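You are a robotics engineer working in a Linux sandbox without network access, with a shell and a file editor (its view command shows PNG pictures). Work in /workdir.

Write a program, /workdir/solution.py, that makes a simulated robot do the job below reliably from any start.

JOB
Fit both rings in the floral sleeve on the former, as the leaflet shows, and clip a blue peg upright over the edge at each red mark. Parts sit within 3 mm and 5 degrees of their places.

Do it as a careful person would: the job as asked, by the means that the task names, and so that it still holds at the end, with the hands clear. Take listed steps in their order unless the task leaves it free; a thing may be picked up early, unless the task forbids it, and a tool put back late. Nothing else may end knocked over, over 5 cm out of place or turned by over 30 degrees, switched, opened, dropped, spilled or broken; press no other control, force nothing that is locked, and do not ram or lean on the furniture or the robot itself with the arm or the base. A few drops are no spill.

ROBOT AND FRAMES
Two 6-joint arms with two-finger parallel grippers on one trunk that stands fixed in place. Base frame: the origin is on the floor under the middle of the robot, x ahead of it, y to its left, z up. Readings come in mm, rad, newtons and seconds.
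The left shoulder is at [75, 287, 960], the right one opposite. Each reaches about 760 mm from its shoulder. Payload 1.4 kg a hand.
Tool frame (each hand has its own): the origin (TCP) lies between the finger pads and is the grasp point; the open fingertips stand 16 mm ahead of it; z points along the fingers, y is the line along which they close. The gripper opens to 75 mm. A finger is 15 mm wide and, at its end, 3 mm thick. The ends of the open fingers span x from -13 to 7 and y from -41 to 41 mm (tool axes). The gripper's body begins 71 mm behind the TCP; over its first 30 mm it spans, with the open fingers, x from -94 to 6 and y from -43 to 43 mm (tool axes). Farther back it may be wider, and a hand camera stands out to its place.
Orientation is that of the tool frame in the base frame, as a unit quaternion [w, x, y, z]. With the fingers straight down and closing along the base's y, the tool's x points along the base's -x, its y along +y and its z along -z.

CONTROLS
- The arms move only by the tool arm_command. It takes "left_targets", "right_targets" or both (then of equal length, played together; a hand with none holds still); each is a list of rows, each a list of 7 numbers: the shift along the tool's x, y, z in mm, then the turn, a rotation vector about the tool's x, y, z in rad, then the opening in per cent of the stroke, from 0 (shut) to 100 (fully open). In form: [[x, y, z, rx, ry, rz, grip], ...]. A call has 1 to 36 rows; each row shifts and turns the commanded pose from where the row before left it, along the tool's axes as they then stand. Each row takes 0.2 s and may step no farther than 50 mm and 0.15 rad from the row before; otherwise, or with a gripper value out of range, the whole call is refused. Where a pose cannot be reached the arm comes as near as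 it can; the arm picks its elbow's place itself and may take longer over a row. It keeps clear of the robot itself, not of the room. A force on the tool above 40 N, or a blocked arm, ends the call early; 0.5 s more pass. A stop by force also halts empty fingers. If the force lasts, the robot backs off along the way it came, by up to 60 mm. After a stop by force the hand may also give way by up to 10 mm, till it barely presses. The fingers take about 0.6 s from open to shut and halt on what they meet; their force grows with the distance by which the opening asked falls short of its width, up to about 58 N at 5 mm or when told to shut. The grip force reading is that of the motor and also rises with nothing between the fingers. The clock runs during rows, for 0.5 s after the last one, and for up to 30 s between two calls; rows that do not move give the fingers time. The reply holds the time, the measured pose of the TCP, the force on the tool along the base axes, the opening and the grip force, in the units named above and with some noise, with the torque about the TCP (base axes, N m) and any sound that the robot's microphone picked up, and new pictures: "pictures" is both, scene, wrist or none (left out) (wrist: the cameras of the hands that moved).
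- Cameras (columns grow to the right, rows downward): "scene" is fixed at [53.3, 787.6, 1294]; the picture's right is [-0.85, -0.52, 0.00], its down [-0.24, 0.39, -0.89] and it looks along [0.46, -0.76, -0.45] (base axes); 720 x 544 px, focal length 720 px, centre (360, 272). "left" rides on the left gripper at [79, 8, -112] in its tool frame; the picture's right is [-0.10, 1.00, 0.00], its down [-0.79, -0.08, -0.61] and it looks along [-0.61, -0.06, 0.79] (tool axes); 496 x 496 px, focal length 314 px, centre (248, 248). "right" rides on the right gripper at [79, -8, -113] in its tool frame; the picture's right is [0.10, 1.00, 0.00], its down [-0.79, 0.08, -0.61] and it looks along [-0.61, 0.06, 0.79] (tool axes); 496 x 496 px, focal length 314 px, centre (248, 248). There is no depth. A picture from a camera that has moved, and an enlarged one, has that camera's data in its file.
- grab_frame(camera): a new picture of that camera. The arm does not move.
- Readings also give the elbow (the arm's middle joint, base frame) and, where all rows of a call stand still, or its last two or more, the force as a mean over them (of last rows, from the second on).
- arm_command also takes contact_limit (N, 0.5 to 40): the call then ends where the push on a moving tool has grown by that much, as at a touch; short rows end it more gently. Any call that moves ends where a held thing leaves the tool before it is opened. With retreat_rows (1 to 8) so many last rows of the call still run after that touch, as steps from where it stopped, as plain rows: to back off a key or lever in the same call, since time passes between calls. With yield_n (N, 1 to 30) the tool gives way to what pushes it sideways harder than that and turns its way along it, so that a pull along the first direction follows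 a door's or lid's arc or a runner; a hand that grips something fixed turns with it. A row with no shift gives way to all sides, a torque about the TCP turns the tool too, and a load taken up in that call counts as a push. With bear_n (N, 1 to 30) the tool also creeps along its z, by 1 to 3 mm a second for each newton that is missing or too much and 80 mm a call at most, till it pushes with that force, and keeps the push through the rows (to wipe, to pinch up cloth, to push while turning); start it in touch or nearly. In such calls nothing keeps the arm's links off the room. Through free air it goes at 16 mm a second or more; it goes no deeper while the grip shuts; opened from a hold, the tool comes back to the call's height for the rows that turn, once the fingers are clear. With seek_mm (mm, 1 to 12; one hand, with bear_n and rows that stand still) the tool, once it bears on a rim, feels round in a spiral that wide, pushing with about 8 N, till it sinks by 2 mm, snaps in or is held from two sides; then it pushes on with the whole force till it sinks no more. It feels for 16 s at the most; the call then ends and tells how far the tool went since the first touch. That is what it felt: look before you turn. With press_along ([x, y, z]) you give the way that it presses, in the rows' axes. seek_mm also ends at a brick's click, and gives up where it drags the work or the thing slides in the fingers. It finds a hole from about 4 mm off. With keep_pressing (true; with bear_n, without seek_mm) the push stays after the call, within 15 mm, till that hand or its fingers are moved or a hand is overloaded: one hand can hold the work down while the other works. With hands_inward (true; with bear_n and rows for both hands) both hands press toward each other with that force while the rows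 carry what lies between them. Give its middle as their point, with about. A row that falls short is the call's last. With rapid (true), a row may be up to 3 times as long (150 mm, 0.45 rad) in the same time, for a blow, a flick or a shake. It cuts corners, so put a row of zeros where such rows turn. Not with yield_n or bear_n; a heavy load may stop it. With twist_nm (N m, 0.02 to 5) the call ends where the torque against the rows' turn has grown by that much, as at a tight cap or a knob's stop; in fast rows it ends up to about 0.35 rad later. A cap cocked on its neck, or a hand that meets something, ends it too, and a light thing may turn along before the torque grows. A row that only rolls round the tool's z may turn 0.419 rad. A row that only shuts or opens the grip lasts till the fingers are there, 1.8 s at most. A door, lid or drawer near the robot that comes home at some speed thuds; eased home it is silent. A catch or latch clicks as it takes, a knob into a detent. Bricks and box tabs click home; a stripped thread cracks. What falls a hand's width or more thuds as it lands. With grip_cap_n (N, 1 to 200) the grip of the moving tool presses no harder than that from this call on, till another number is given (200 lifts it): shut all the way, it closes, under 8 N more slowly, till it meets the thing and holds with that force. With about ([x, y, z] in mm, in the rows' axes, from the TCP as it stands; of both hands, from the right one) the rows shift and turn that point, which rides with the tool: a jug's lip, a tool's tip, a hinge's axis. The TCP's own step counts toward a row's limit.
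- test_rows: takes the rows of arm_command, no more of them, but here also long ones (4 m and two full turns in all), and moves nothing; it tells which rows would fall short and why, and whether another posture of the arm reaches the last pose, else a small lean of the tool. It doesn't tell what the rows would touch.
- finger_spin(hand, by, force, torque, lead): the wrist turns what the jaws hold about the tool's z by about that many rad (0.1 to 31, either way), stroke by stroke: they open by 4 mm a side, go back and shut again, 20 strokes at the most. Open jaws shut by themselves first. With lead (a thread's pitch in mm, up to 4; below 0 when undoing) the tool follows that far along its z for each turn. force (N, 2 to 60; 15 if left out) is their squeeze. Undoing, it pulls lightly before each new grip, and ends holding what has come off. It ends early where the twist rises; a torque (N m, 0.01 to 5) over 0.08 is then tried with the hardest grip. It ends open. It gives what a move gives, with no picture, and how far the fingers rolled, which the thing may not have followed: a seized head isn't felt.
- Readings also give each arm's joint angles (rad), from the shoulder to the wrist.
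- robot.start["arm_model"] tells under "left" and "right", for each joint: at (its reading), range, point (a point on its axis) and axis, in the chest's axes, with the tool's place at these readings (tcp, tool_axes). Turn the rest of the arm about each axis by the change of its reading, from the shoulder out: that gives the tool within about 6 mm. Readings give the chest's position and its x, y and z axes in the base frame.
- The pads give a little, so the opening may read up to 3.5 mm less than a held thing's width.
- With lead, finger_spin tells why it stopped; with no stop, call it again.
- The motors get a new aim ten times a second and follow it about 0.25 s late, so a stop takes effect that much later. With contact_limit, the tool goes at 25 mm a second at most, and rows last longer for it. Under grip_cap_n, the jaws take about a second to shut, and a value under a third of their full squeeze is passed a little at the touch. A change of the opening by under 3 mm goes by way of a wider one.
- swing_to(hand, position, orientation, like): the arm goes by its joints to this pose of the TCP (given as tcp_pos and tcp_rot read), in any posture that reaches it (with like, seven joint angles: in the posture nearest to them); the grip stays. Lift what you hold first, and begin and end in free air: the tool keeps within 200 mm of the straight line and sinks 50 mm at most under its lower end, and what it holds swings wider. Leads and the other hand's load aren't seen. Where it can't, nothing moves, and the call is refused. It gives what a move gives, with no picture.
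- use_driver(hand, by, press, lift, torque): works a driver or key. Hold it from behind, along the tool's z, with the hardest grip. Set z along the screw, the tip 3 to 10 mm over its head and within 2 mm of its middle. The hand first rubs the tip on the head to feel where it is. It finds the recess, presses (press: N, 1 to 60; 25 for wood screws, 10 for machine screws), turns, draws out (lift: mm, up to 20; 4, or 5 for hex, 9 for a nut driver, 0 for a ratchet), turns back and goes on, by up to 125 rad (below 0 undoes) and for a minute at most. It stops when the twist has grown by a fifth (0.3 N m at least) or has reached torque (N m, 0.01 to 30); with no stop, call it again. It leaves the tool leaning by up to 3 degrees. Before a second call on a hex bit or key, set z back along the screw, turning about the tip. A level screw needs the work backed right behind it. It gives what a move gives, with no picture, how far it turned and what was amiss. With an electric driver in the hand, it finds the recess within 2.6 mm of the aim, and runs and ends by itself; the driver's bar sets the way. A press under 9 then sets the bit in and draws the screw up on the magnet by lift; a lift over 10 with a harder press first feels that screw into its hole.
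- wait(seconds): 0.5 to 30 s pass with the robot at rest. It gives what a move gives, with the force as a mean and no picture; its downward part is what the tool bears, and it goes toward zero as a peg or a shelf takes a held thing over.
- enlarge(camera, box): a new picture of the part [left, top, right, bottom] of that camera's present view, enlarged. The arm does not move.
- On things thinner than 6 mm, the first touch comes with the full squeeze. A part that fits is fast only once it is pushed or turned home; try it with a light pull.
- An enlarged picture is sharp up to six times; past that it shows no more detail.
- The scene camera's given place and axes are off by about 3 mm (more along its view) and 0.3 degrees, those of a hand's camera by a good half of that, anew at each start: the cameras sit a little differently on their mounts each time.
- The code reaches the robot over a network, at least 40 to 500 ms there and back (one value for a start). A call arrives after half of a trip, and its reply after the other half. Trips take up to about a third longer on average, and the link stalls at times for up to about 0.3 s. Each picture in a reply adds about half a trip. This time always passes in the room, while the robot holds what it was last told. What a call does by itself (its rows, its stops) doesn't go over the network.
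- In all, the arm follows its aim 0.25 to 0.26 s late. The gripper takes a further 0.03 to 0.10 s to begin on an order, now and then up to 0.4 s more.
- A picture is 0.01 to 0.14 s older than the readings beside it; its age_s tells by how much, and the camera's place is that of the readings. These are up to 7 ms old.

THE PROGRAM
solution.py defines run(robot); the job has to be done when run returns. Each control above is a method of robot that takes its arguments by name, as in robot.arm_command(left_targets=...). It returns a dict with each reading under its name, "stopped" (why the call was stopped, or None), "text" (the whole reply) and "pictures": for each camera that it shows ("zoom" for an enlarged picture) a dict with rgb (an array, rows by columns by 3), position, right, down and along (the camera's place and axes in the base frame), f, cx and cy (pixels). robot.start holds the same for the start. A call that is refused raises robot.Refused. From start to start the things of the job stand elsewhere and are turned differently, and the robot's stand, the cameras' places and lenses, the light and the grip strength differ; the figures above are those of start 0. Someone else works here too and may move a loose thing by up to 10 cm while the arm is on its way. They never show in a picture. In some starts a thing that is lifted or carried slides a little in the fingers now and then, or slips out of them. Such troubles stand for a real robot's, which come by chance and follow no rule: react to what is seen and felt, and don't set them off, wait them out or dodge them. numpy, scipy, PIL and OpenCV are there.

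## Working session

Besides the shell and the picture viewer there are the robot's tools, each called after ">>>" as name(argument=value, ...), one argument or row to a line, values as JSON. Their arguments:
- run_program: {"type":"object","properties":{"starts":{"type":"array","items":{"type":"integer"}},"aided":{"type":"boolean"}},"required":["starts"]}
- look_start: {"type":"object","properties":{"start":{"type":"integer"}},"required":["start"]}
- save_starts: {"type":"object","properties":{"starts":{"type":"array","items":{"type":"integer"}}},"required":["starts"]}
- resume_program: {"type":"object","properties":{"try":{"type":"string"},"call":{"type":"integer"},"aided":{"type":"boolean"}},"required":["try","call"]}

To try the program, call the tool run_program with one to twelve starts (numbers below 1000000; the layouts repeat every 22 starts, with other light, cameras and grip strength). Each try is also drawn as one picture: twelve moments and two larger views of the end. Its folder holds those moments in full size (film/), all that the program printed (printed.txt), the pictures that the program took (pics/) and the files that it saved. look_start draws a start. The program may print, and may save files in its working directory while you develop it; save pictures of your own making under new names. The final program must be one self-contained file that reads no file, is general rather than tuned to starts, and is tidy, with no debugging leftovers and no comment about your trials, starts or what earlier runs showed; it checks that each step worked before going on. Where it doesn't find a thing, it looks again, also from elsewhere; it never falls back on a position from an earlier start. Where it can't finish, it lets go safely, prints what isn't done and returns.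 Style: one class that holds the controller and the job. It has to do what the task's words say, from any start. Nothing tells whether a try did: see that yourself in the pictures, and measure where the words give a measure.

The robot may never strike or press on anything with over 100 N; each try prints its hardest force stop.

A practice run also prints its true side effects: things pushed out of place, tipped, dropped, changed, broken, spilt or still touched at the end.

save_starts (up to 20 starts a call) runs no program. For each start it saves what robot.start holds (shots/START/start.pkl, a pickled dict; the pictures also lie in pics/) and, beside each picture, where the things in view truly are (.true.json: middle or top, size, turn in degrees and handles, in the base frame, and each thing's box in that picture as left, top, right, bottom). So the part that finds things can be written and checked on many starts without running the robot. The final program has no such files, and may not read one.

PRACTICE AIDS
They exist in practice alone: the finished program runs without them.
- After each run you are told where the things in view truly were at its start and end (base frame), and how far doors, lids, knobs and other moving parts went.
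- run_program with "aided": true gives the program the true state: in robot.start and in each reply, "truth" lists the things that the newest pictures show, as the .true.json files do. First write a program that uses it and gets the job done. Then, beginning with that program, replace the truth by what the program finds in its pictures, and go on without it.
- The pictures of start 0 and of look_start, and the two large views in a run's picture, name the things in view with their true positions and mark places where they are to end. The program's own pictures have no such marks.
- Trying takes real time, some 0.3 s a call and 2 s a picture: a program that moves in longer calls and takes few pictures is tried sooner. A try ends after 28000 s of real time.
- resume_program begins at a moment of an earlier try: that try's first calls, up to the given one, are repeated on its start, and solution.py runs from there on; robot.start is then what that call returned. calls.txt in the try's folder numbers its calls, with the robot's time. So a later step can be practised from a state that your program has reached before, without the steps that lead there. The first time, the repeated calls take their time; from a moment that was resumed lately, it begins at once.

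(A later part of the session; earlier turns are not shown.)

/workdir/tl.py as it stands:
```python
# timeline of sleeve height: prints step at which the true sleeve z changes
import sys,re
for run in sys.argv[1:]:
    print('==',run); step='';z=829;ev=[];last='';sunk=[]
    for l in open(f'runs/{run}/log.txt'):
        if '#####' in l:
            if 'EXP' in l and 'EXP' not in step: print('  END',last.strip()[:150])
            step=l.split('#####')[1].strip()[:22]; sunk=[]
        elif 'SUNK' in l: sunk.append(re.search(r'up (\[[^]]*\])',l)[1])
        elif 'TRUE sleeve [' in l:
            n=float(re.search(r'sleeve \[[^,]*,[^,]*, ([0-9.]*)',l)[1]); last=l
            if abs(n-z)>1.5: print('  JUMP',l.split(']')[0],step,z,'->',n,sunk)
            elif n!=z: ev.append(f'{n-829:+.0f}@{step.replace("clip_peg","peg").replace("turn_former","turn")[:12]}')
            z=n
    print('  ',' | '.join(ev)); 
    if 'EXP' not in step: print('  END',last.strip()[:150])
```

```bash
cd /workdir; show(){ awk -v a=$2 -v b=$3 '{split(substr($1,2),x," "); n=x[1]+0; if(n>=a&&n<=b) print}' runs/$1/log.txt | cut -c1-190; }; echo ==3; show 035_start3 303 312; echo ==9; show 035_start9 315 323; show 035_start9 364 373; echo == 11; show 035_start11 694 702; echo == 2; show 035_start2 618 626; echo == 0;  show 035_start0 592 601
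```

```text
==3
[303 t366] TRUE sleeve [533.0, -109.0, 830.0] ring [ 535. -109.  888.] 0:+22.5 4:+1.5 5:+0.5 6:+1.5 7:+0.5 8:-1.5
[303 t367]    settled 3 [-0.1 -1.   1.5] [-0.5  0.  -0.4]
[305 t368]   L101r sc0.72 [-0.4  0.5 -0.1][-0. -0.  0.] board:201/0.97 former:189/0.85 sleeve:114/0.91 spoked:229/0.97 7:22/1.00 6:75/0.77 5:59/0.81 4:51/0.90
[305 t368]   L101r sc0.64 [ 0.1  0.1 -0. ][0.1 0.  0.3] load:69/0.80
[306 t368]   L102l sc0.65 [0. 0. 0.][-0. -0.  0.] board:127/0.97 former:207/0.78 sleeve:190/0.89 spoked:288/0.85 8:85/0.92 7:54/0.81 6:42/0.83 5:48/0.73 4:59/0.80
[306 t368]   L102l sc0.73 [-0.2 -0.2  0.1][-0.1  0.  -0.1] load:50/0.92
[306 t368] peg error 22 [ 0.81  1.16 -1.31] [ 0.49 -0.11  0.62]
[307 t368] TRUE sleeve [533.0, -109.0, 830.0] ring [ 535. -109.  888.] 0:+0.5 4:+1.5 5:+0.5 6:+1.5 7:+0.5 8:-1.5
[307 t371] SUNK right ahead,side,up [-1.1  0.2 -0.3] [ 0.3 -0.  -0.5] spare 109 trail [ -0. -17.   9. -14.  -3.  -2.]
[307 t371] RELEASE
[308 t371] TRUE sleeve [532.0, -110.0, 838.0] ring [ 535. -108.  890.] 0:+8.5 4:+11.5 5:+7.5 6:+5.5 7:+3.5 8:+4.5
[308 t373] RELEASED
[311 t375]   L103l sc0.43 [-0.4 -0.5 -0.1][ 0.  -0.1 -0.2] board:165/0.85 former:267/0.76 sleeve:242/0.39 spoked:292/0.73 8:86/0.23 7:55/0.40 6:50/0.42 5:46/0.41 4:59/0.27 3:58/0.57
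[311 t375]   L104l sc0.52 [-0.2  0.2  0.4][0. 0. 0.] board:172/0.89 former:263/0.73 sleeve:263/0.51 spoked:312/0.72 8:102/0.81 7:60/0.60 6:51/0.59 5:58/0.52 4:59/0.59 3:60/0.55
[311 t375] WIDE
[312 t375]   L105r sc0.65 [ 0.5 -0.6 -0.1][ 0.   0.2 -0.1] board:201/0.98 former:189/0.89 sleeve:111/0.67 spoked:234/0.91 7:23/0.43 6:80/0.80 5:59/0.59 4:46/0.63 3:87/0.51
[312 t375] placed spoked [0.32 1.24 1.8 ] 2.43 234 0.91
[312 t375] placed sleeve [-1.71  0.54  1.05] 0.52 111 0.67
[312 t375] peg placed 0 [-1.27  0.38  1.47] [ 2.19 -2.37  1.91] 87 0.51
[312 t375] ##### turn_former right 1 2.79
[312 t375] turn right 1 239.36 160.0 42.0
==9
[316 t488]   L100r sc0.77 [ 0.2 -0.  -0.3][-0. -0. -0.] board:195/0.99 former:181/0.91 sleeve:113/0.93 spoked:224/0.97 7:24/1.00 6:81/0.96 5:58/0.97 4:50/1.00
[316 t488]   L100r sc0.74 [-0.1  0.1 -0.1][0.2 0.1 0.3] load:68/0.91
[317 t488]   L101l sc0.70 [ 0.  0. -0.][-0.  0.  0.] board:136/0.98 former:164/0.85 sleeve:193/0.90 spoked:304/0.86 8:86/0.95 7:36/0.81 6:53/0.75 5:54/0.78 4:50/0.88
[317 t488]   L101l sc0.76 [-0.3 -0.3  0.2][-0.1  0.1  0.1] load:52/0.92
[317 t488] peg error 22 [-0.15 -0.33 -0.1 ] [ 0.03 -0.1   0.46]
[318 t488] TRUE sleeve [584.0, -109.0, 830.0] ring [ 585. -109.  888.] 0:+1.5 4:+0.5 5:+0.5 6:+0.5 7:+1.5 8:-0.5
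[318 t492] SUNK right ahead,side,up [0.1 0.2 0.9] [-0.   0.1 -0.5] spare 58 trail [ -0. -14.   2.  -4.  -1.  -1.]
[318 t492] RELEASE
[319 t492] TRUE sleeve [583.0, -110.0, 834.0] ring [ 584. -109.  889.] 0:+5.5 4:+5.5 5:+4.5 6:+3.5 7:+3.5 8:+2.5
[319 t494] RELEASED
[322 t497]   L102l sc0.61 [-0.3  0.3 -0.4][ 0.  -0.1 -0. ] board:170/0.96 former:206/0.84 sleeve:241/0.70 spoked:307/0.79 8:87/0.90 7:36/0.72 6:51/0.65 5:47/0.68 4:50/0.58 3:53/0.96
[323 t497]   L103r sc0.71 [ 0.8 -0.6 -0.6][ 0.1  0.1 -0.1] board:202/1.00 former:194/0.89 sleeve:113/0.71 spoked:230/0.92 7:24/0.46 6:78/0.86 5:60/0.82 4:47/0.74 3:86/0.93
[323 t497] placed spoked [-0.2   0.22  0.71] 1.73 230 0.92
[323 t497] placed sleeve [-2.13 -0.64  1.65] 0.46 113 0.71
[323 t497] peg placed 0 [0.18 0.11 4.01] [ 0.52 -0.49  2.06] 86 0.93
[365 t564]   L120r sc0.74 [ 0.2 -0.3 -0.5][-0.1  0.  -0.1] board:25/1.00 former:142/0.89 sleeve:76/0.89 spoked:215/0.92 6:19/0.74 5:72/0.96 4:56/0.93 3:50/0.94
[365 t564]   L120r sc0.73 [0. 0. 0.][-0. -0.  0.] load:68/0.94
[366 t564]   L121l sc0.61 [0.3 0.2 0. ][-0.   0.   0.1] board:74/0.95 former:226/0.84 sleeve:188/0.53 spoked:233/0.82 8:52/0.60 7:32/0.59 6:23/1.00 5:28/0.96 4:53/0.94 3:44/0.84
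[366 t564]   L121l sc0.73 [-0.2 -0.1  0.1][-0.   0.  -0.2] load:50/0.86
[366 t564] peg error 22 [-0.62 -0.31  0.83] [ 0.05  0.04 -0.1 ]
[367 t564] TRUE sleeve [580.0, -107.0, 835.0] ring [ 582. -109.  889.] 0:+0.5 1:+3.5 4:+6.5 5:+4.5 6:+3.5 7:+4.5 8:+2.5
[367 t567] SUNK right ahead,side,up [ 1.4 -0.5  1.3] [-0.1 -0.   0.2] spare 40 trail [  2. -19.  12.  -9.   0.  -0.]
[368 t567] TRUE sleeve [580.0, -107.0, 835.0] ring [ 582. -109.  889.] 0:+1.5 1:+7.5 4:+6.5 5:+4.5 6:+3.5 7:+4.5 8:+3.5
[368 t568]    settled 0 [ 1.5 -1.3  2.6] [-0.3 -0.2 -0.1]
[369 t568] TRUE sleeve [580.0, -107.0, 835.0] ring [ 582. -109.  889.] 0:+1.5 1:+0.5 4:+6.5 5:+4.5 6:+3.5 7:+4.5 8:+3.5
[369 t570] SUNK right ahead,side,up [ 0.9 -1.  -1.4] [-0.  0. -0.] spare 42 trail [  2. -21.   8.  -7.   0.  -0.]
[369 t570] RELEASE
[370 t570] TRUE sleeve [575.0, -112.0, 852.0] ring [ 583. -109.  888.] 0:+4.5 1:+14.5 4:+36.5 5:+31.5 6:+22.5 7:+13.5 8:+4.5
[370 t573] RELEASED
[371 t573] TRUE sleeve [575.0, -112.0, 852.0] ring [ 583. -109.  888.] 0:+4.5 1:+14.5 4:+36.5 5:+30.5 6:+22.5 7:+13.5 8:+4.5
[373 t575]   L122l sc0.40 [-0.3  0.3  0.1][ 0. -0.  0.] board:165/0.93 former:274/0.57 sleeve:220/0.48 spoked:229/0.67 8:53/0.09 7:28/0.04 6:19/0.00 5:10/0.00 4:53/0.26 3:46/0.26 2:53/0.13
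[373 t575]   L123l sc0.42 [-0.5  0.  -0.1][ 0.  -0.1  0. ] board:167/0.93 former:283/0.59 sleeve:229/0.58 spoked:248/0.62 8:52/0.17 7:28/0.04 6:19/0.00 5:29/0.45 4:53/0.28 3:46/0.22 2:52/0.1
== 11
[695 t801]    settled 1 [-0.1 -0.5  0.8] [-0.7  0.2 -0.1]
[696 t801] TRUE sleeve [684.0, 42.0, 835.0] ring [685.  41. 888.] 0:+4.5 1:+5.5 2:+4.5 3:+14.5 4:+6.5 5:+5.5 6:+4.5 7:+2.5 8:+1.5
[696 t802] grip 5.6 50.8
[697 t802] TRUE sleeve [684.0, 42.0, 835.0] ring [685.  41. 888.] 0:+4.5 1:+5.5 2:+4.5 3:+12.5 4:+6.5 5:+5.5 6:+4.5 7:+2.5 8:+1.5
[697 t803]    settled 1 [-0.3  0.2  0.2] [-0.1 -0.1 -0. ]
[698 t803] TRUE sleeve [684.0, 42.0, 835.0] ring [685.  41. 888.] 0:+4.5 1:+5.5 2:+4.5 3:+3.5 4:+6.5 5:+5.5 6:+4.5 7:+2.5 8:+1.5
[698 t804] SUNK right ahead,side,up [-0.7  0.8 -1. ] [-0.1  0.4 -0.1] spare 24 trail [ -2. -17.  -7.   1.   3.  -0.]
[698 t804] RELEASE
[699 t804] TRUE sleeve [687.0, 41.0, 845.0] ring [685.  41. 888.] 0:+17.5 1:+18.5 2:+14.5 3:+12.5 4:+15.5 5:+14.5 6:+15.5 7:+17.5 8:+15.5
[699 t806] RELEASED
[702 t808]   L181l sc0.45 [-0.2 -0.   0.3][-0.   0.1  0. ] board:127/0.92 former:299/0.74 sleeve:204/0.60 spoked:194/0.72 8:39/0.21 0:20/0.55 7:17/0.35 6:34/0.21 1:35/0.40 5:48/0.21 4:76/0.1
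[702 t808]   L182l sc0.49 [ 1.3 -0.3  0.3][ 0.1 -0.1 -0. ] board:128/0.98 former:302/0.73 sleeve:201/0.66 spoked:232/0.61 8:40/0.23 0:19/0.63 7:18/0.39 6:39/0.49 1:43/0.42 5:45/0.38 4:74/0.4
[702 t808] peg placed 3 [ 0.19  0.7  -0.73] [ 0.34 -1.56  0.2 ] 58 0.29
== 2
[618 t781]    settled 0 [-0.7 -0.6 -0.1] [-0.  -0.1  0.1]
[619 t781] TRUE sleeve [634.0, -7.0, 834.0] ring [635.  -9. 888.] 0:+4.5 1:+4.5 2:+5.5 3:+13.5 4:+4.5 5:+3.5 6:+3.5 7:+1.5 8:+1.5
[619 t782] grip 5.8 58.8
[620 t782] TRUE sleeve [634.0, -7.0, 834.0] ring [635.  -9. 888.] 0:+4.5 1:+4.5 2:+5.5 3:+10.5 4:+4.5 5:+3.5 6:+3.5 7:+1.5 8:+1.5
[621 t784]    settled 2 [-0.7 -1.   0.6] [-0.  -0.2 -0. ]
[622 t784] TRUE sleeve [634.0, -7.0, 834.0] ring [635.  -9. 888.] 0:+4.5 1:+4.5 2:+5.5 3:+3.5 4:+4.5 5:+3.5 6:+3.5 7:+1.5 8:+1.5
[622 t785] SUNK right ahead,side,up [-1.3  1.5 -0.1] [-0.1  0.3 -0.1] spare 34 trail [ -1. -24.  18. -24.   6.  -1.]
[622 t785] RELEASE
[623 t785] TRUE sleeve [635.0, -9.0, 836.0] ring [635.  -9. 888.] 0:+7.5 1:+6.5 2:+6.5 3:+3.5 4:+6.5 5:+6.5 6:+8.5 7:+6.5 8:+5.5
[623 t788] RELEASED
[626 t790]   L155l sc0.65 [-0.4  0.1  0.1][-0. -0.  0.] board:149/0.99 former:302/0.88 sleeve:203/0.73 spoked:198/0.82 8:45/0.84 0:25/0.84 7:21/0.48 6:34/0.71 1:30/0.67 5:51/0.65 4:73/0.74 2
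[626 t790] peg placed 3 [ 0.41  1.28 -0.71] [ 1.12  1.18 -1.43] 61 0.89
== 0
[592 t831]    settled 3 [0.2 0.  0.8] [-0.6 -0.   0. ]
[593 t831] TRUE sleeve [634.0, 42.0, 833.0] ring [635.  40. 889.] 0:+3.5 1:+5.5 2:+2.5 3:+8.5 4:+4.5 5:+4.5 6:+2.5 7:+2.5 8:+2.5
[593 t832] grip 6.2 58.3
[594 t832] TRUE sleeve [634.0, 42.0, 833.0] ring [635.  40. 889.] 0:+3.5 1:+5.5 2:+2.5 3:+6.5 4:+4.5 5:+4.5 6:+2.5 7:+3.5 8:+2.5
[594 t833]    settled 1 [-0.5 -0.1  3.9] [-0.5  0.2 -0.4]
[595 t833] TRUE sleeve [634.0, 42.0, 833.0] ring [635.  40. 889.] 0:+3.5 1:+5.5 2:+3.5 3:+5.5 4:+4.5 5:+4.5 6:+3.5 7:+3.5 8:+2.5
[595 t835] SUNK right ahead,side,up [ 0.4 -0.   1.9] [-0.2  0.5 -0.4] spare 24 trail [ -1. -20.  10.  -9.   1.  -1.]
[596 t835] TRUE sleeve [634.0, 42.0, 833.0] ring [635.  40. 889.] 0:+3.5 1:+5.5 2:+3.5 3:+15.5 4:+5.5 5:+4.5 6:+3.5 7:+3.5 8:+2.5
[596 t836]    settled 0 [-0.  -0.7 -4.5] [ 0.  -0.  -0.2]
[597 t836] TRUE sleeve [634.0, 42.0, 833.0] ring [635.  40. 889.] 0:+3.5 1:+5.5 2:+3.5 3:+2.5 4:+5.5 5:+4.5 6:+3.5 7:+3.5 8:+2.5
[597 t837] SUNK right ahead,side,up [-1.1  0.  -0.4] [-0.1  0.5 -0.2] spare 26 trail [ -1. -27.  23. -26.   2.  -1.]
[597 t837] RELEASE
[598 t837] TRUE sleeve [635.0, 41.0, 835.0] ring [634.  41. 888.] 0:+7.5 1:+7.5 2:+4.5 3:+2.5 4:+4.5 5:+4.5 6:+4.5 7:+6.5 8:+6.5
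[598 t840] RELEASED
[601 t842]   L157l sc0.61 [-0.1  0.5  0.5][-0.   0.   0.1] board:146/0.99 former:318/0.92 sleeve:220/0.70 spoked:203/0.79 8:45/0.89 0:29/0.83 7:25/0.68 6:4/0.00 1:33/0.61 5:44/0.61 4:87/0.49
[601 t842] peg placed 3 [-0.41  1.7  -1.98] [-0.05  0.58 -1.09] 62 0.87
```

```bash
cd /workdir; sed -n 305,312p runs/035_start3/calls.txt | cut -c1-300; grep -E "^(30[5-9]|310) " runs/035_start3/sends.txt | cut -d' ' -f1-4,11-; ls runs/035_start3 | grep -v "^L" | head -20; ls runs/035_start3/film; ls runs | tr '\n' ' '
```

```text
305 367.9 s grab_frame
306 368.2 s enlarge
307 370.6 s arm_command
308 372.7 s arm_command
309 373.9 s arm_command
310 375.0 s wait
311 375.0 s enlarge
312 375.7 s grab_frame
307 1 7 370.6 0.48185 0.3928 1.56608 0.56189 1.36502 -0.36115 2.1 0.7 -1.0 0.0 0.04 0.03
308 1 7 372.7 0.48022 0.3883 1.57464 0.55206 1.36129 -0.36115 1.6 1.3 0.9 0.0 0.03 0.02
309 1 3 373.9 0.48241 0.37203 1.50416 0.63737 1.36089 -0.36111 0.3 -0.2 -1.0 0.04 -0.02 0.01
calls.txt
film
film.png
log.txt
pics
printed.txt
sends.txt
solution.py
00_0s.png
01_28s.png
02_50s.png
03_80s.png
04_103s.png
05_129s.png
06_168s.png
07_208s.png
08_263s.png
09_345s.png
10_428s.png
11_527s.png
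002_start18 002_start2 004_start19 005_start13 005_start14 005_start18 006_start0 007_start19 008_start3 009_start3 010_start2 011_start4 012_start10 013_start4 014_start4 015_start4 016_start4 017_start4 018_start0 018_start4 019_start0 020_start0 021_start0 021_start1 021_start2 021_start3 021_start4 021_start9 022_start0 023_start0 024_start0 024_start1 024_start11 024_start13 024_start14 024_start16 024_start17 024_start2 024_start3 024_start4 024_start8 024_start9 025_start0 025_start17 025_start4 026_start0 026_start1 026_start11 026_start9 027_start0 027_start1 028_start0 028_start1 029_start1 030_start0 030_start1 030_start11 030_start9 031_start11 032_start11 033_start0 033_start1 033_start11 033_start14 033_start2 033_start3 034_start1 035_start0 035_start1 035_start11 035_start2 035_start3 035_start4 035_start8 035_start9 
```

```bash
cd /workdir; for r in runs/02[4-9]* runs/03*; do r=${r#runs/}; if grep -q "TRUE sleeve" runs/$r/log.txt 2>/dev/null; then python3 tl.py $r 2>/dev/null | grep "==\|JUMP" | tr '\n' ' '; echo; fi; done; python3 -c "import mujoco; print(mujoco.__version__)"
```

```text
== 026_start0 
== 026_start1   JUMP [121 t143 turn_former right 2 2. 829.0 -> 831.0 []   JUMP [128 t154 turn_former right 2 2. 831.0 -> 829.0 []   JUMP [451 t612 clip_peg right 3 832.0 -> 846.0 []   JUMP [466 t629 clip_peg right 3 846.0 -> 843.0 [] 
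== 026_start11 
== 026_start9 
== 030_start0   JUMP [326 t507 clip_peg right 0 830.0 -> 837.0 ['[-0.5 -1.4 -2.4]'] 
== 030_start1 
== 030_start11 
== 030_start9 
== 033_start0   JUMP [213 t281 clip_peg left 5 829.0 -> 831.0 ['[-0.7  0.2 -0.7]']   JUMP [436 t614 clip_peg left 2 834.0 -> 840.0 ['[-0.   1.   2.1]', '[ 0.3  1.1 -1.5]', '[ 0.  -0.3 -0.8]', '[ 0.5  0.9 -0.3]']   JUMP [468 t666 clip_peg right 3 840.0 -> 843.0 ['[ 0.5 -0.1  3.7]', '[0.8 0.5 0. ]'] 
== 033_start1   JUMP [342 t389 clip_peg right 0 830.0 -> 835.0 ['[-1.   0.1  2.7]', '[-1.5  0.3  0. ]'] 
== 033_start11   JUMP [597 t673 EXP -5 0 834.0 -> 836.0 ['[-2.   0.3 -0.5]'] 
== 033_start14   JUMP [275 t810 turn_former left 2 2.1 829.0 -> 834.0 ['[-261.4   80.6 -142.9]']   JUMP [294 t881 turn_former left 2 2.1 834.0 -> 829.0 ['[-261.4   80.6 -142.9]', '[-190.6   56.8  119.7]'] 
== 033_start2 
== 033_start3   JUMP [366 t427 clip_peg right 1 830.0 -> 834.0 ['[-0.4  0.5 -0.5]']   JUMP [498 t574 EXP -3 -2 835.0 -> 837.0 ['[ 0.2  2.2 -0.9]']   JUMP [508 t582 EXP -5 0 837.0 -> 842.0 ['[-1.1  0.2  0. ]'] 
== 035_start0   JUMP [598 t837 EXP 6 833.0 -> 835.0 ['[ 0.4 -0.   1.9]', '[-1.1  0.  -0.4]'] 
== 035_start1 
== 035_start11   JUMP [699 t804 EXP 10 835.0 -> 845.0 ['[-0.7  0.8 -1. ]'] 
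== 035_start2   JUMP [623 t785 EXP 13 834.0 -> 836.0 ['[-1.3  1.5 -0.1]'] 
== 035_start3   JUMP [308 t371 clip_peg right 0 830.0 -> 838.0 ['[-1.1  0.2 -0.3]'] 
== 035_start4 
== 035_start8 
== 035_start9   JUMP [319 t492 clip_peg right 0 830.0 -> 834.0 ['[0.1 0.2 0.9]']   JUMP [370 t570 clip_peg right 1 835.0 -> 852.0 ['[ 1.4 -0.5  1.3]', '[ 0.9 -1.  -1.4]']   JUMP [390 t596 clip_peg right 1 853.0 -> 850.0 ['[ 1.4 -0.5  1.3]', '[ 0.9 -1.  -1.4]'] 
3.10.0
```

View /workdir/runs/035_start3/film.png

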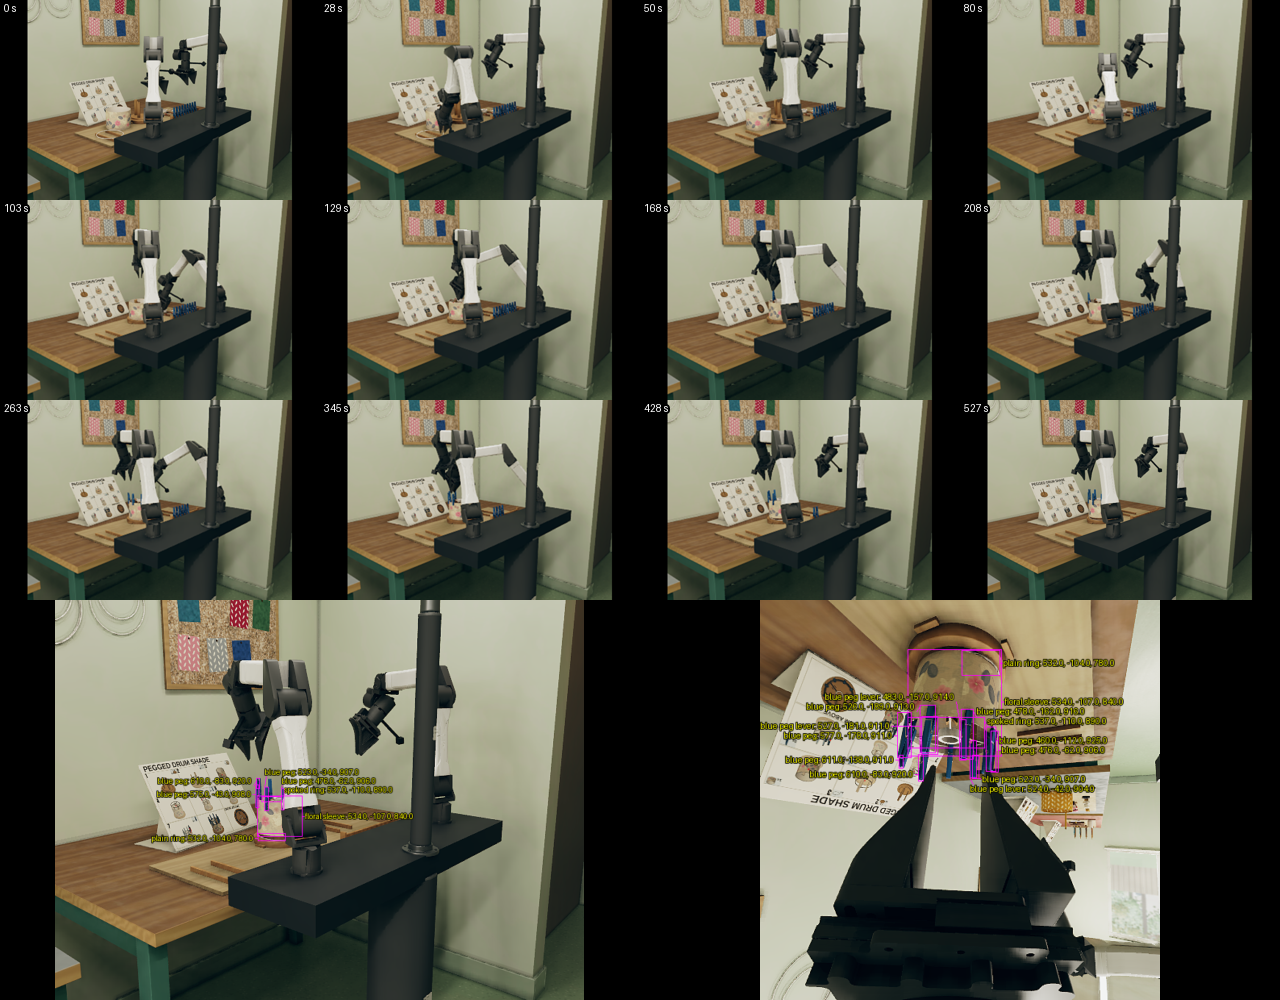

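```bash
cd /workdir; cat > rl.py <<'E'
import sys,re,numpy as np
np.set_printoptions(precision=1,suppress=True,linewidth=200)
for run in sys.argv[1:]:
    S={int(l.split()[0]):np.array(l.split()[1:],float) for l in open(f'runs/{run}/sends.txt')}
    z=829;rel=None;step=''
    print('==',run)
    for l in open(f'runs/{run}/log.txt'):
        if '#####' in l: step=l.split('#####')[1].strip()[:22].replace('clip_peg ','')
        if 'TRUE sleeve [' in l: z=float(re.search(r'sleeve \[[^,]*,[^,]*, ([0-9.]*)',l)[1])
        if 'SUNK' in l: sunk=re.search(r'up (\[[^]]*\])',l)[1]
        if l.strip().endswith('RELEASE'): rel=int(l[1:].split()[0]); z0=z
        if 'RELEASED' in l:
            a,b=S[rel],S[rel+1]; d=(b[9:15]-a[9:15])*1e3
            if abs(d).max()>2.5 or z-z0>1: print(f'{step:10s} dz{z-z0:+.0f}',d,'trail',(a[3:9]-a[9:15])*1e3,sunk)
E
python3 rl.py 035_start{0,1,2,3,4,8,9,11}
```

```text
== 035_start0
right 4    dz+0 [ -0.6  -8.   16.2 -14.3   0.   -0.1] trail [  0.5 -26.7  24.1 -21.8  -0.    0.4] [ 0.3  0.1 -0.2]
right 6    dz+0 [ 0.2 -3.4  2.3 -6.9  0.3 -0.1] trail [  0.8 -18.4   4.4  -6.9  -3.1  -0.9] [-0.3 -0.3 -0.5]
right 7    dz+0 [-0.4 -5.3 11.1 -3.8  0.4  0.2] trail [  0.8 -19.9   3.8  -6.8   1.5  -1.3] [-0.6 -0.6 -1.3]
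right 7    dz+0 [ -0.2  -5.    5.5 -11.4   0.1  -0.1] trail [ -1.9 -18.6   1.3  -9.8  -2.5  -1.7] [-1.8  0.5 -0.5]
right 7    dz-1 [ -0.4  -7.6  15.5 -14.4  -2.5  -0. ] trail [ -1.2 -29.8  24.3 -22.   -2.7  -1.1] [0.1 0.3 0.7]
right 1    dz+0 [ -0.3  -6.5   7.8 -10.7  -2.2   0.3] trail [  0.8 -22.1  11.4 -15.7   3.9  -1. ] [-0.9  0.4  0.3]
right 3    dz+0 [ -0.1  -5.9  12.1 -10.4   2.3   1.6] trail [ -1.2 -21.4  15.  -16.3   5.8  -1.4] [-0.1  0.2  1.5]
EXP 2      dz+0 [  0.  -11.4  15.   -7.4  -2.5  -0.1] trail [ -1.  -25.8  17.  -17.3   1.5  -0.9] [-0.3 -0.   1.1]
EXP 3      dz+1 [ 0.7 -1.7  2.9 -3.9  2.  -1.6] trail [  0.2 -24.5  14.9 -15.8   6.6  -4.1] [-0.3  0.6  0.9]
EXP 4      dz+0 [ 0.3 -2.3  0.   0.3 -4.2 -0. ] trail [  0.  -25.    6.4 -11.4   4.6  -1.5] [-1.2  0.6 -1.9]
EXP 5      dz+0 [ -0.3 -10.9  15.   -8.5  -3.2  -0.2] trail [ -1.2 -28.2  21.9 -19.9   1.7  -2.3] [0.4 1.5 0.4]
EXP 6      dz+2 [-1.1 -1.3  4.  -9.2 -6.1  0.4] trail [ -0.6 -27.4  23.1 -26.1   1.6  -0.6] [-1.1  0.  -0.4]
== 035_start1
right 5    dz+0 [-1.  -1.2  1.2  3.  -1.5 -0.1] trail [ -0.6 -18.1   2.5  -6.9   0.   -4. ] [-0.5 -0.4 -1.6]
right 7    dz+0 [  0.3  -3.6  10.6 -10.7   0.3   0.1] trail [  1.4 -23.7  17.5 -16.    2.8  -0.3] [ 0.7 -1.2 -0. ]
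right 8    dz+0 [-0.4 -3.8 10.7 -8.   0.3  0.3] trail [  2.7 -14.5   4.1  -6.7   5.1  -1. ] [ 0.2 -0.9  1.6]
right 0    dz+0 [ -0.9  -8.4  16.9 -12.4   1.5  -1.3] trail [ -0.9 -23.6  16.5 -16.1   3.2  -3.3] [-0.6 -0.7 -0.8]
right 3    dz+0 [  0.4 -10.4  11.3  -7.8   2.9  -2.1] trail [  1.5 -21.4  12.1 -13.3  12.1  -5. ] [-0.2  0.8 -0.8]
EXP 0      dz+0 [-0.3 -0.6 -0.1  1.6 -5.4 -2.4] trail [  0.4 -22.6  14.7 -11.8  -0.9  -3.9] [ 0.7 -0.3 -0.2]
EXP 1      dz+0 [ 0.2 -8.5 11.8 -7.4 -3.3 -0. ] trail [ -1.3 -17.2  -1.6  -3.2  -0.7  -1.7] [-0.1  0.9 -1.5]
EXP 2      dz+0 [ 1.3 -8.2  9.7 -7.2 -0.3 -1. ] trail [ -1.1 -22.9  10.3 -11.6   4.2  -4.1] [ 0.4  1.5 -0.7]
EXP 4      dz+1 [ 0.  -0.5  0.6 -0.2 -3.8 -0.4] trail [  0.2 -22.1   5.6  -9.6   2.5  -2.4] [-0.6  0.5 -0.8]
EXP 5      dz+0 [ 0.2 -4.5  2.6 -6.8 -1.7  0.1] trail [  0.1 -15.6  -8.5  -0.    3.   -2.8] [-1.1  1.  -0.8]
EXP 6      dz+0 [  0.5  -9.7  16.1 -11.2  -3.3   2.1] trail [  0.7 -23.4  14.8 -12.9   2.   -2.5] [1.2 1.2 1.2]
EXP 7      dz+0 [-0.9 -3.9  6.9 -7.2 -2.4  0.1] trail [ -1.  -14.3  -6.6   2.3  -0.3  -2.6] [ 0.1  0.9 -0.2]
EXP 8      dz+0 [-1.1 -3.4  3.3 -7.6 -4.  -0. ] trail [ -1.3 -20.9   0.    1.9   0.8  -3.9] [ 0.5  0.1 -1.5]
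EXP 9      dz+0 [-0.3 -6.1  1.6  0.4 -3.6  0.2] trail [ -0.8 -16.4  -6.    1.1  -3.2  -1.8] [-0.5  0.5 -1.5]
EXP 10     dz+0 [ -1.3  -5.8  10.2 -12.1  -8.2  -0.2] trail [  1.1 -17.8   5.7 -11.7  -1.5  -4.1] [-0.9  0.5  1.1]
EXP 11     dz+0 [ -0.3 -10.4  12.2  -6.6  -4.3  -1.7] trail [ -0.5 -22.    6.9  -8.6  -0.2  -2.7] [ 0.3  1.  -0.9]
EXP 12     dz+0 [-1.1 -8.4  8.9 -7.3 -4.  -0.2] trail [ -0.4 -20.7   6.1 -10.5  -0.5  -2.3] [-0.2  1.2 -0.4]
EXP 13     dz+0 [ 0.4 -5.   4.9 -7.3  1.1 -0.2] trail [ -1.3 -25.3  16.5 -20.7   1.1  -1.1] [-0.5  1.4 -0.3]
EXP 14     dz+0 [  0.9 -10.2  15.5 -15.6  -0.8   2.2] trail [ -1.2 -20.9   8.6 -14.3   1.6  -2.6] [-0.4  1.6  0.2]
== 035_start2
right 4    dz+0 [  0.   -3.    8.4 -11.2   0.3  -0.3] trail [  1.3 -19.4   9.  -12.1   1.2   1.2] [-0.7 -0.5 -0.3]
left 5     dz+0 [  0.7  -8.6  19.  -17.4   0.4   0.3] trail [  1.4 -27.4  25.3 -25.9  -0.5  -2.3] [-0.1  0.3 -0.9]
right 7    dz+0 [  0.5  -6.9  17.4 -19.5   2.    0.2] trail [  2.  -20.1   8.8 -14.6   2.5  -1.3] [-1.2  0.  -0.9]
left 8     dz+1 [-0.5 -3.3  4.6 -6.7  0.3  0.5] trail [  1.2 -30.4  24.4 -21.4  -0.8   0.1] [ 0.9  0.7 -1.2]
right 0    dz+1 [-0.9  0.4 -1.3  0.8 -3.8  0.1] trail [ -0.4 -18.6   3.   -5.2   0.7  -0.7] [-0.1  0.7 -0.8]
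right 1    dz+1 [-1.  -3.9  6.8 -7.3 -5.8 -0.2] trail [ -1.5 -18.9   4.8  -8.    1.3  -1.3] [-0.6 -0.6  0.2]
right 3    dz+0 [-1.  -0.1 -0.  -0.4 -3.9 -0.1] trail [ -1.  -14.    0.7  -6.1   3.7  -0.6] [-0.7  0.5  1.7]
EXP 0      dz+0 [-0.7 -0.2 -0.4  1.7 -3.6  0. ] trail [ -1.1 -16.8   3.   -8.    1.9   0. ] [-0.8  0.8  0.1]
EXP 1      dz+0 [ 0.2 -6.5  7.5 -8.9 -1.9 -0.1] trail [ -0.2 -25.2  14.7 -15.2   0.2   2.3] [-0.2  0.3 -1.4]
EXP 2      dz+0 [ 0.6  0.  -0.1 -0.3 -3.3  0.3] trail [ -0.2 -20.2   3.2  -2.5  -1.6   2.5] [ 0.7  0.9 -0.6]
EXP 3      dz+0 [ 0.5 -4.   2.6 -7.5  0.3  1.1] trail [ -1.2 -17.9  -1.3  -5.    2.9   1.2] [-0.9  1.2 -1.1]
EXP 4      dz+0 [-0.9 -3.   5.1 -4.9 -3.6 -0.3] trail [ -1.5 -19.2   3.6  -7.2   1.1   0.6] [-0.6  0.4  0.1]
EXP 5      dz+0 [ -0.   -4.7  10.8 -11.   -3.7  -0.2] trail [ -2.  -18.2   6.2 -10.7   1.7   0.1] [-0.8  0.5  1.1]
EXP 7      dz+0 [ 0.2 -6.3  8.2 -7.3 -2.6  0.1] trail [ -1.1 -21.    5.7 -12.3   2.8   1. ] [-1.4  0.8 -1.2]
EXP 8      dz+0 [-1.7 -0.1  0.1  0.4 -5.2 -1.4] trail [ -2.4 -19.7   1.6  -1.   -1.4   1. ] [ 0.8  1.1 -0. ]
EXP 9      dz+0 [-0.2 -4.4  0.7 -1.5 -4.8 -0.1] trail [ -2.1 -19.1   5.9 -14.1  -0.3  -2.1] [-1.6  0.6  0.1]
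EXP 10     dz+0 [ -0.3  -7.2  14.8 -15.7  -3.    0. ] trail [ -1.8 -23.6  18.8 -22.6  -0.   -0.6] [-1.   0.3  1.2]
EXP 12     dz+1 [-0.4  0.1 -0.6 -2.5  0.1 -0.1] trail [ -0.8 -16.5   0.4  -5.    3.7   1.5] [-0.5  1.1  0.5]
EXP 13     dz+2 [  0.6 -12.8  20.6 -21.1   2.2  -0. ] trail [ -1.  -24.2  18.  -24.2   6.   -1.4] [-1.3  1.5 -0.1]
== 035_start3
right 4    dz+0 [ -0.1  -8.7  15.7 -14.5  -0.2  -1.2] trail [ -1.5 -19.9  15.9 -19.1  -2.1   1.1] [-0.7 -0.2  0.5]
right 5    dz+0 [ 0.7 -2.7  7.4 -6.9  3.1  0.3] trail [  3.1 -22.6  20.8 -19.8   0.6  -0.8] [ 0.9 -1.6  0.5]
right 6    dz+0 [-1.3 -1.3  1.8 -3.6 -0.5 -0.3] trail [ -3.  -12.8   7.3 -14.   -2.7  -1.4] [-1.2  0.7  0.9]
right 0    dz+8 [-1.6 -4.5  8.6 -9.8 -3.7  0. ] trail [ -0.1 -16.6   9.2 -14.5  -3.3  -2.3] [-1.1  0.2 -0.3]
right 1    dz+1 [ -0.1  -9.6  20.1 -13.4  -2.4  -0.4] trail [ -1.3 -17.5  12.6 -11.5   2.7   1. ] [0.1 1.7 0.3]
right 2    dz+0 [-1.4 -6.7 12.8 -8.6 -0.3 -0.3] trail [  0.1 -18.3  13.3 -12.1   2.7   1.8] [0.3 1.1 0.3]
right 3    dz+0 [-1.3  0.3 -0.3 -3.1 -0.2  0.3] trail [ -0.8 -13.4   8.2 -14.7   1.1   1.2] [-0.9  0.9  0.3]
== 035_start4
right 5    dz+0 [ -0.1  -4.1  10.8 -14.2  -0.2  -1.5] trail [ -0.9 -22.6  14.7 -17.5   2.6  -1.4] [-0.6 -0.3 -1.1]
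right 6    dz+0 [ -0.2 -11.1  24.5 -21.   -0.3   0. ] trail [  0.3 -22.2  20.3 -19.7   1.   -2.4] [-0.3 -0.6  1.4]
right 7    dz+0 [ -0.1  -3.8  10.7 -13.2   0.1   0.1] trail [ -0.9 -15.5   4.8 -13.2   0.8  -1. ] [-1.6 -0.6 -0.1]
right 8    dz+0 [ 0.  -1.3  5.2 -5.2 -0.3  0.1] trail [  0.8 -16.7  11.6 -13.3   3.5  -2.6] [ 0.6 -1.8  1.8]
right 1    dz+1 [ 0.2 -0.2 -0.3  0.6 -1.8 -2.7] trail [  1.3 -15.5  -3.7   4.   -3.5  -2.6] [ 0.3 -0.  -0.9]
right 2    dz+0 [  1.   -2.5  11.6 -12.1   0.6   1.3] trail [ -0.4 -20.4  13.5 -11.8   0.3  -2.8] [0.4 0.1 1.1]
right 3    dz+0 [ 0.1 -1.   4.  -8.6 -2.7 -4. ] trail [ -0.9 -14.1   2.9 -10.3   1.9  -4.4] [-1.4  0.2  0.4]
EXP 2      dz+0 [ 0.4 -9.1 15.7 -7.1 -0.6  2.2] trail [ -2.8 -11.9  -4.    3.   -1.9   0.2] [0.5 0.7 1.1]
EXP 3      dz+0 [-0.7 -0.8  2.8 -1.7  0.2  0.5] trail [ -3.1 -11.6  -6.3   3.9   2.   -2.7] [0.3 1.3 0.1]
EXP 4      dz+0 [ -0.2  -8.7  12.9 -12.   -1.5   0. ] trail [ -0.6 -18.5   7.8 -10.3   3.9  -2.5] [-0.1  0.9 -0.3]
EXP 5      dz+0 [-0.9 -3.   2.3 -0.3 -2.6 -0.1] trail [ -2.5 -19.7  10.8 -10.1   0.3   0.1] [0.7 1.1 0.3]
EXP 7      dz+0 [ -0.2 -11.4  18.9 -13.8  -4.1  -0.3] trail [ -2.1 -23.9  14.3 -10.9  -2.2  -2. ] [ 1.   0.7 -1.7]
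EXP 9      dz+0 [-0.1 -5.5  4.9 -6.8  0.  -0.2] trail [  0.2 -16.3  -0.9  -5.6   5.   -2.3] [-0.8  1.3 -1.5]
EXP 10     dz+0 [ -0.5  -6.9  12.8 -12.5  -1.9  -0.2] trail [ -2.3 -18.4   7.4 -11.9  -0.9  -3.3] [-1.   0.1  0.1]
EXP 12     dz+0 [ -0.1  -2.2   5.2 -10.3   0.2  -0.1] trail [ -1.1 -20.6  14.  -14.6   1.8  -2.7] [0.2 0.7 0.6]
EXP 13     dz+0 [-1.1 -5.7  8.9 -9.9 -0.2  0.3] trail [  0.1 -18.2   7.5 -11.4   3.5  -1.6] [-0.6  1.1 -0.3]
EXP 14     dz+0 [ 0.3 -6.1  8.9 -8.7 -2.3  0.3] trail [  2.6 -13.1  -1.   -7.6   5.1  -0.8] [-1.5  0.5 -0. ]
== 035_start8
right 4    dz+0 [ 0.5  0.4  0.  -7.1  2.  -0. ] trail [  1.2 -20.9  13.  -19.    2.6  -0.7] [-0.9 -0.4 -1.4]
right 5    dz+0 [ 1.3 -0.7  3.3 -3.3  1.7 -0.4] trail [  2.7 -14.6   3.6  -9.3   6.5   0. ] [-0.2 -1.7  1.1]
right 6    dz+0 [ 0.4 -3.3  1.9 -1.3 -0.   0.3] trail [  1.4 -16.   -4.5  -3.3   3.7   0.2] [-1.2  0.8 -0.7]
right 7    dz+0 [ 0.3 -0.8  0.3 -3.9 -0.   0.4] trail [  0.9 -18.    2.5 -14.8   4.3  -1.5] [-2.1 -1.7 -0.1]
right 7    dz+1 [  0.9  -5.1   9.7 -10.9   2.9  -0.4] trail [ -0.5 -19.3   7.8 -14.6   3.4  -1.4] [-1.2 -0.4  1.4]
right 8    dz+0 [-0.9 -4.   0.   2.1 -0.7  0. ] trail [  0.8 -18.2  -3.8   1.3   3.2  -2.5] [-0.5 -0.4 -1.7]
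right 0    dz+0 [-0.1 -4.   7.4 -9.2 -0.2 -0.1] trail [ -0.1 -16.8  -0.5  -4.3   2.8  -2.1] [-0.8  0.2  0.4]
right 1    dz+0 [-0.9 -1.9  5.  -7.  -2.8 -1.8] trail [ -0.8 -19.5   4.4  -7.9   1.2  -2. ] [-0.6 -0.3 -0.5]
right 3    dz+0 [ 0.4 -0.3  0.6 -5.3 -0.2  1. ] trail [ -0.1 -19.8  10.1 -17.3   3.7  -2. ] [-0.9  1.6  0.1]
EXP 0      dz+0 [-0.6 -4.   4.7 -0.6 -4.8 -0. ] trail [ -2.1 -24.   11.2 -11.6  -0.4  -0.4] [ 0.4  0.7 -1. ]
EXP 1      dz+0 [  0.1 -17.4  24.  -26.4  -2.    1.7] trail [ -1.9 -29.2  20.4 -23.5   0.4  -2.1] [-0.5  1.2 -1.1]
EXP 2      dz+0 [ -0.2  -6.4   8.4 -11.8  -3.6   1.9] trail [ -1.2 -23.6  12.5 -15.9  -1.6   0.2] [-0.8  0.2  0.6]
EXP 3      dz+0 [ -0.   -9.6  17.9 -13.7  -0.2  -0.2] trail [ -2.5 -23.9  15.7 -16.9  -3.1   0. ] [0.  1.  1.3]
EXP 4      dz+0 [-0.7 -2.6  1.9  1.5 -7.1  1.9] trail [ -2.8 -23.5   8.3  -9.1  -6.2   0.7] [ 0.4  0.9 -1.6]
EXP 5      dz+0 [  0.2 -10.1  12.7  -6.9  -0.1  -1.5] trail [ -2.2 -28.3  26.4 -27.2  -2.4   1.5] [0.4 1.9 0.6]
EXP 6      dz+0 [-0.2 -3.3  4.6 -2.4  0.  -0. ] trail [ -1.9 -19.1   7.5 -11.    2.   -0.2] [0.3 1.6 0.9]
EXP 7      dz+0 [  0.2  -6.   11.8 -10.5  -0.2   0.3] trail [ -1.4 -27.3  20.2 -21.    0.7  -0.7] [-0.1  0.7 -0.8]
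EXP 8      dz+0 [ 0.1 -2.9 -3.4 10.1 -3.3 -0.6] trail [ -1.4 -22.7   4.1  -3.8  -1.5   0.6] [ 0.5  0.4 -1.7]
EXP 9      dz+0 [ -0.6  -8.5  15.9 -13.2   0.    2. ] trail [ -1.3 -26.5  20.3 -21.6   3.7   1.6] [0.3 1.6 1. ]
EXP 10     dz+1 [-0.3 -4.9  8.6 -7.3 -2.9 -0.2] trail [ -2.3 -21.3  13.  -16.8  -2.8   1.3] [-0.3  0.9  0.5]
EXP 11     dz+0 [-0.5 -3.1  7.  -7.5 -1.5 -0.2] trail [ -3.4 -19.3   6.8 -11.2  -1.    2.1] [-0.2  1.3 -0.1]
EXP 12     dz+0 [-0.5 -4.  10.9 -9.1 -1.3 -1.9] trail [ -2.5 -25.4  22.1 -24.5  -2.2   1.4] [-0.5  0.8  0.3]
EXP 13     dz+0 [-0.7 -7.4  6.6 -2.2 -1.7 -0.5] trail [ -1.8 -23.3  12.1 -15.9   0.    0.9] [-0.4  0.9 -1.7]
EXP 15     dz+0 [  0.1 -10.   20.  -13.3  -2.1   0.3] trail [ -0.3 -25.6  14.8 -15.1  -3.5   1.2] [-0.   0.3 -1.7]
== 035_start9
right 4    dz+0 [ 1.4 -0.7  0.9 -3.2  4.2  0.3] trail [  1.8 -17.9   7.5 -10.9   2.9  -0.7] [-0.1 -1.4 -0.7]
right 5    dz+0 [ 0.5  0.3 -1.3  1.5  3.  -1.3] trail [  3.1 -17.4   5.9  -9.1   1.4  -1.7] [ 0.1 -1.6 -0.5]
right 0    dz+4 [-0.6 -0.7  1.1 -0.4 -2.5 -0.1] trail [ -0.5 -13.6   2.5  -4.4  -1.1  -0.9] [0.1 0.2 0.9]
right 0    dz+0 [ 0.  -5.1  5.  -5.9 -0.5 -0.4] trail [ -1.9 -23.1   9.2 -10.6  -3.2  -0.1] [ 0.3  1.5 -1.6]
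right 1    dz+17 [ 0.4 -4.2  3.1 -0.4  0.1 -0.5] trail [  1.8 -21.1   8.3  -7.2   0.3  -0.5] [ 0.9 -1.  -1.4]
right 1    dz+0 [-0.1 -8.5 14.  -2.8 -2.7 -1.8] trail [  1.5 -24.1  18.8 -13.1   0.5   0.9] [1.2 0.8 0.7]
right 1    dz-1 [  1.2  -4.9  15.2 -15.   -0.7  -1.5] trail [  1.1 -25.   25.8 -22.7   1.4   0.6] [0.4 1.  1.3]
right 2    dz+0 [ -0.6  -9.6  24.2 -21.2   0.    0.6] trail [  1.5 -23.3  23.  -23.2  -0.3  -0.1] [-0.3  0.7  0.9]
== 035_start11
right 4    dz+0 [ -0.4  -1.1   4.9 -10.7  -0.    0.1] trail [  0.4 -15.7   7.6 -15.6  -2.4  -1.8] [-1.6 -0.3 -0.4]
left 5     dz+0 [  0.3  -4.7  15.6 -15.   -0.2   0. ] trail [  0.8 -17.6  10.8 -16.1  -0.9  -1.7] [-0.8  0.7  0.1]
right 7    dz+0 [  0.4  -4.4  13.2 -14.1   1.6   0. ] trail [  1.  -19.1  11.9 -19.7  -3.7   0.5] [-1.   1.2 -1.2]
left 8     dz+1 [-0.1 -3.   5.6 -5.4 -1.9 -0.6] trail [  1.3 -26.   19.5 -17.2  -7.    3.3] [ 1.3  1.1 -1.1]
right 0    dz+0 [ -0.3  -4.   16.1 -16.7  -5.   -0.1] trail [ -1.4 -19.3  13.9 -19.4  -3.5  -2.5] [-0.8  0.5  0. ]
right 1    dz+1 [  0.7  -6.5  17.2 -16.9  -0.1   1.2] trail [ -1.9 -23.3  18.1 -19.7  -0.   -1.7] [-0.2  0.2 -2. ]
right 1    dz+0 [ 0.  -0.4  2.1  1.3 -5.4  0.4] trail [ -0.3 -16.7   1.2   1.   -1.7  -2.1] [ 0.7  0.5 -0.4]
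left 2     dz+1 [-0.  -0.8  1.1 -3.4 -1.5  2.6] trail [  1.1 -13.8  -5.4  -1.7  -4.9   2.3] [-1.3  0.7 -1.4]
left 2     dz+0 [  1.   -8.1  14.8 -13.7   2.2   0.1] trail [  0.7 -25.7  21.1 -22.8  -2.5   1.5] [-0.2  0.5 -0.4]
right 3    dz+0 [-0.9  0.  -1.1 -0.3 -5.9  0.4] trail [ -0.5 -15.6   3.8  -7.9  -1.2  -2.7] [-0.7 -0.4 -0.3]
EXP 0      dz+0 [ 0.9 -1.1  4.3 -7.9 -0.4  2. ] trail [ -1.5 -16.6  -0.1  -7.2   2.3   0.3] [-0.9  0.5 -1.2]
EXP 1      dz+0 [  0.1  -8.9  24.9 -22.3  -3.4   0.4] trail [ -3.5 -28.1  28.  -24.4  -2.9  -0.1] [0.7 0.2 0.6]
EXP 2      dz+1 [  0.3  -5.4  11.4 -17.5  -1.4   0.2] trail [ -1.3 -24.6  20.4 -26.2   2.   -1.9] [-1.1  0.5 -0.9]
EXP 3      dz+0 [-0.1 -6.4  9.8 -7.4 -0.2  0.1] trail [ -0.5 -14.6  -3.4  -6.1   2.4  -2.2] [-1.5  0.9  0.4]
EXP 4      dz+0 [  0.2  -7.4  16.9 -16.1   0.1   0.2] trail [ -2.9 -26.3  18.6 -19.5  -3.9  -1. ] [ 0.4  1.5 -1.3]
EXP 5      dz+0 [ 1.2 -0.8 -2.7 -0.2  2.6  0.1] trail [ -1.9 -17.8  -1.7  -3.8  -0.2   0.1] [-0.5  1.5 -1.1]
EXP 6      dz+0 [ 0.4 -7.6 12.1 -9.6 -0.6 -0.1] trail [ -1.9 -19.9  -0.9  -2.3  -1.5   0. ] [-0.5  0.6 -1.7]
EXP 7      dz+0 [-0.4 -2.   1.4 -5.2 -1.9 -0.1] trail [ -1.8 -19.1   2.8  -6.9   2.   -1.4] [-0.7  0.1  0.4]
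EXP 8      dz+0 [ 1.   1.  -2.7  3.7  4.1  0.3] trail [ -1.1 -16.3  -4.    0.1   3.4  -0.7] [-0.5  0.7  0.5]
EXP 9      dz+1 [ 0.4 -2.3  5.6 -4.9  2.7 -0.2] trail [ -0.5 -18.6   2.9 -11.8   4.    0.5] [-1.4  1.  -0.4]
EXP 10     dz+10 [ 0.7  0.9 -5.6  5.7  3.1 -0.7] trail [ -1.8 -17.1  -6.5   1.5   3.2  -0.3] [-0.7  0.8 -1. ]
```

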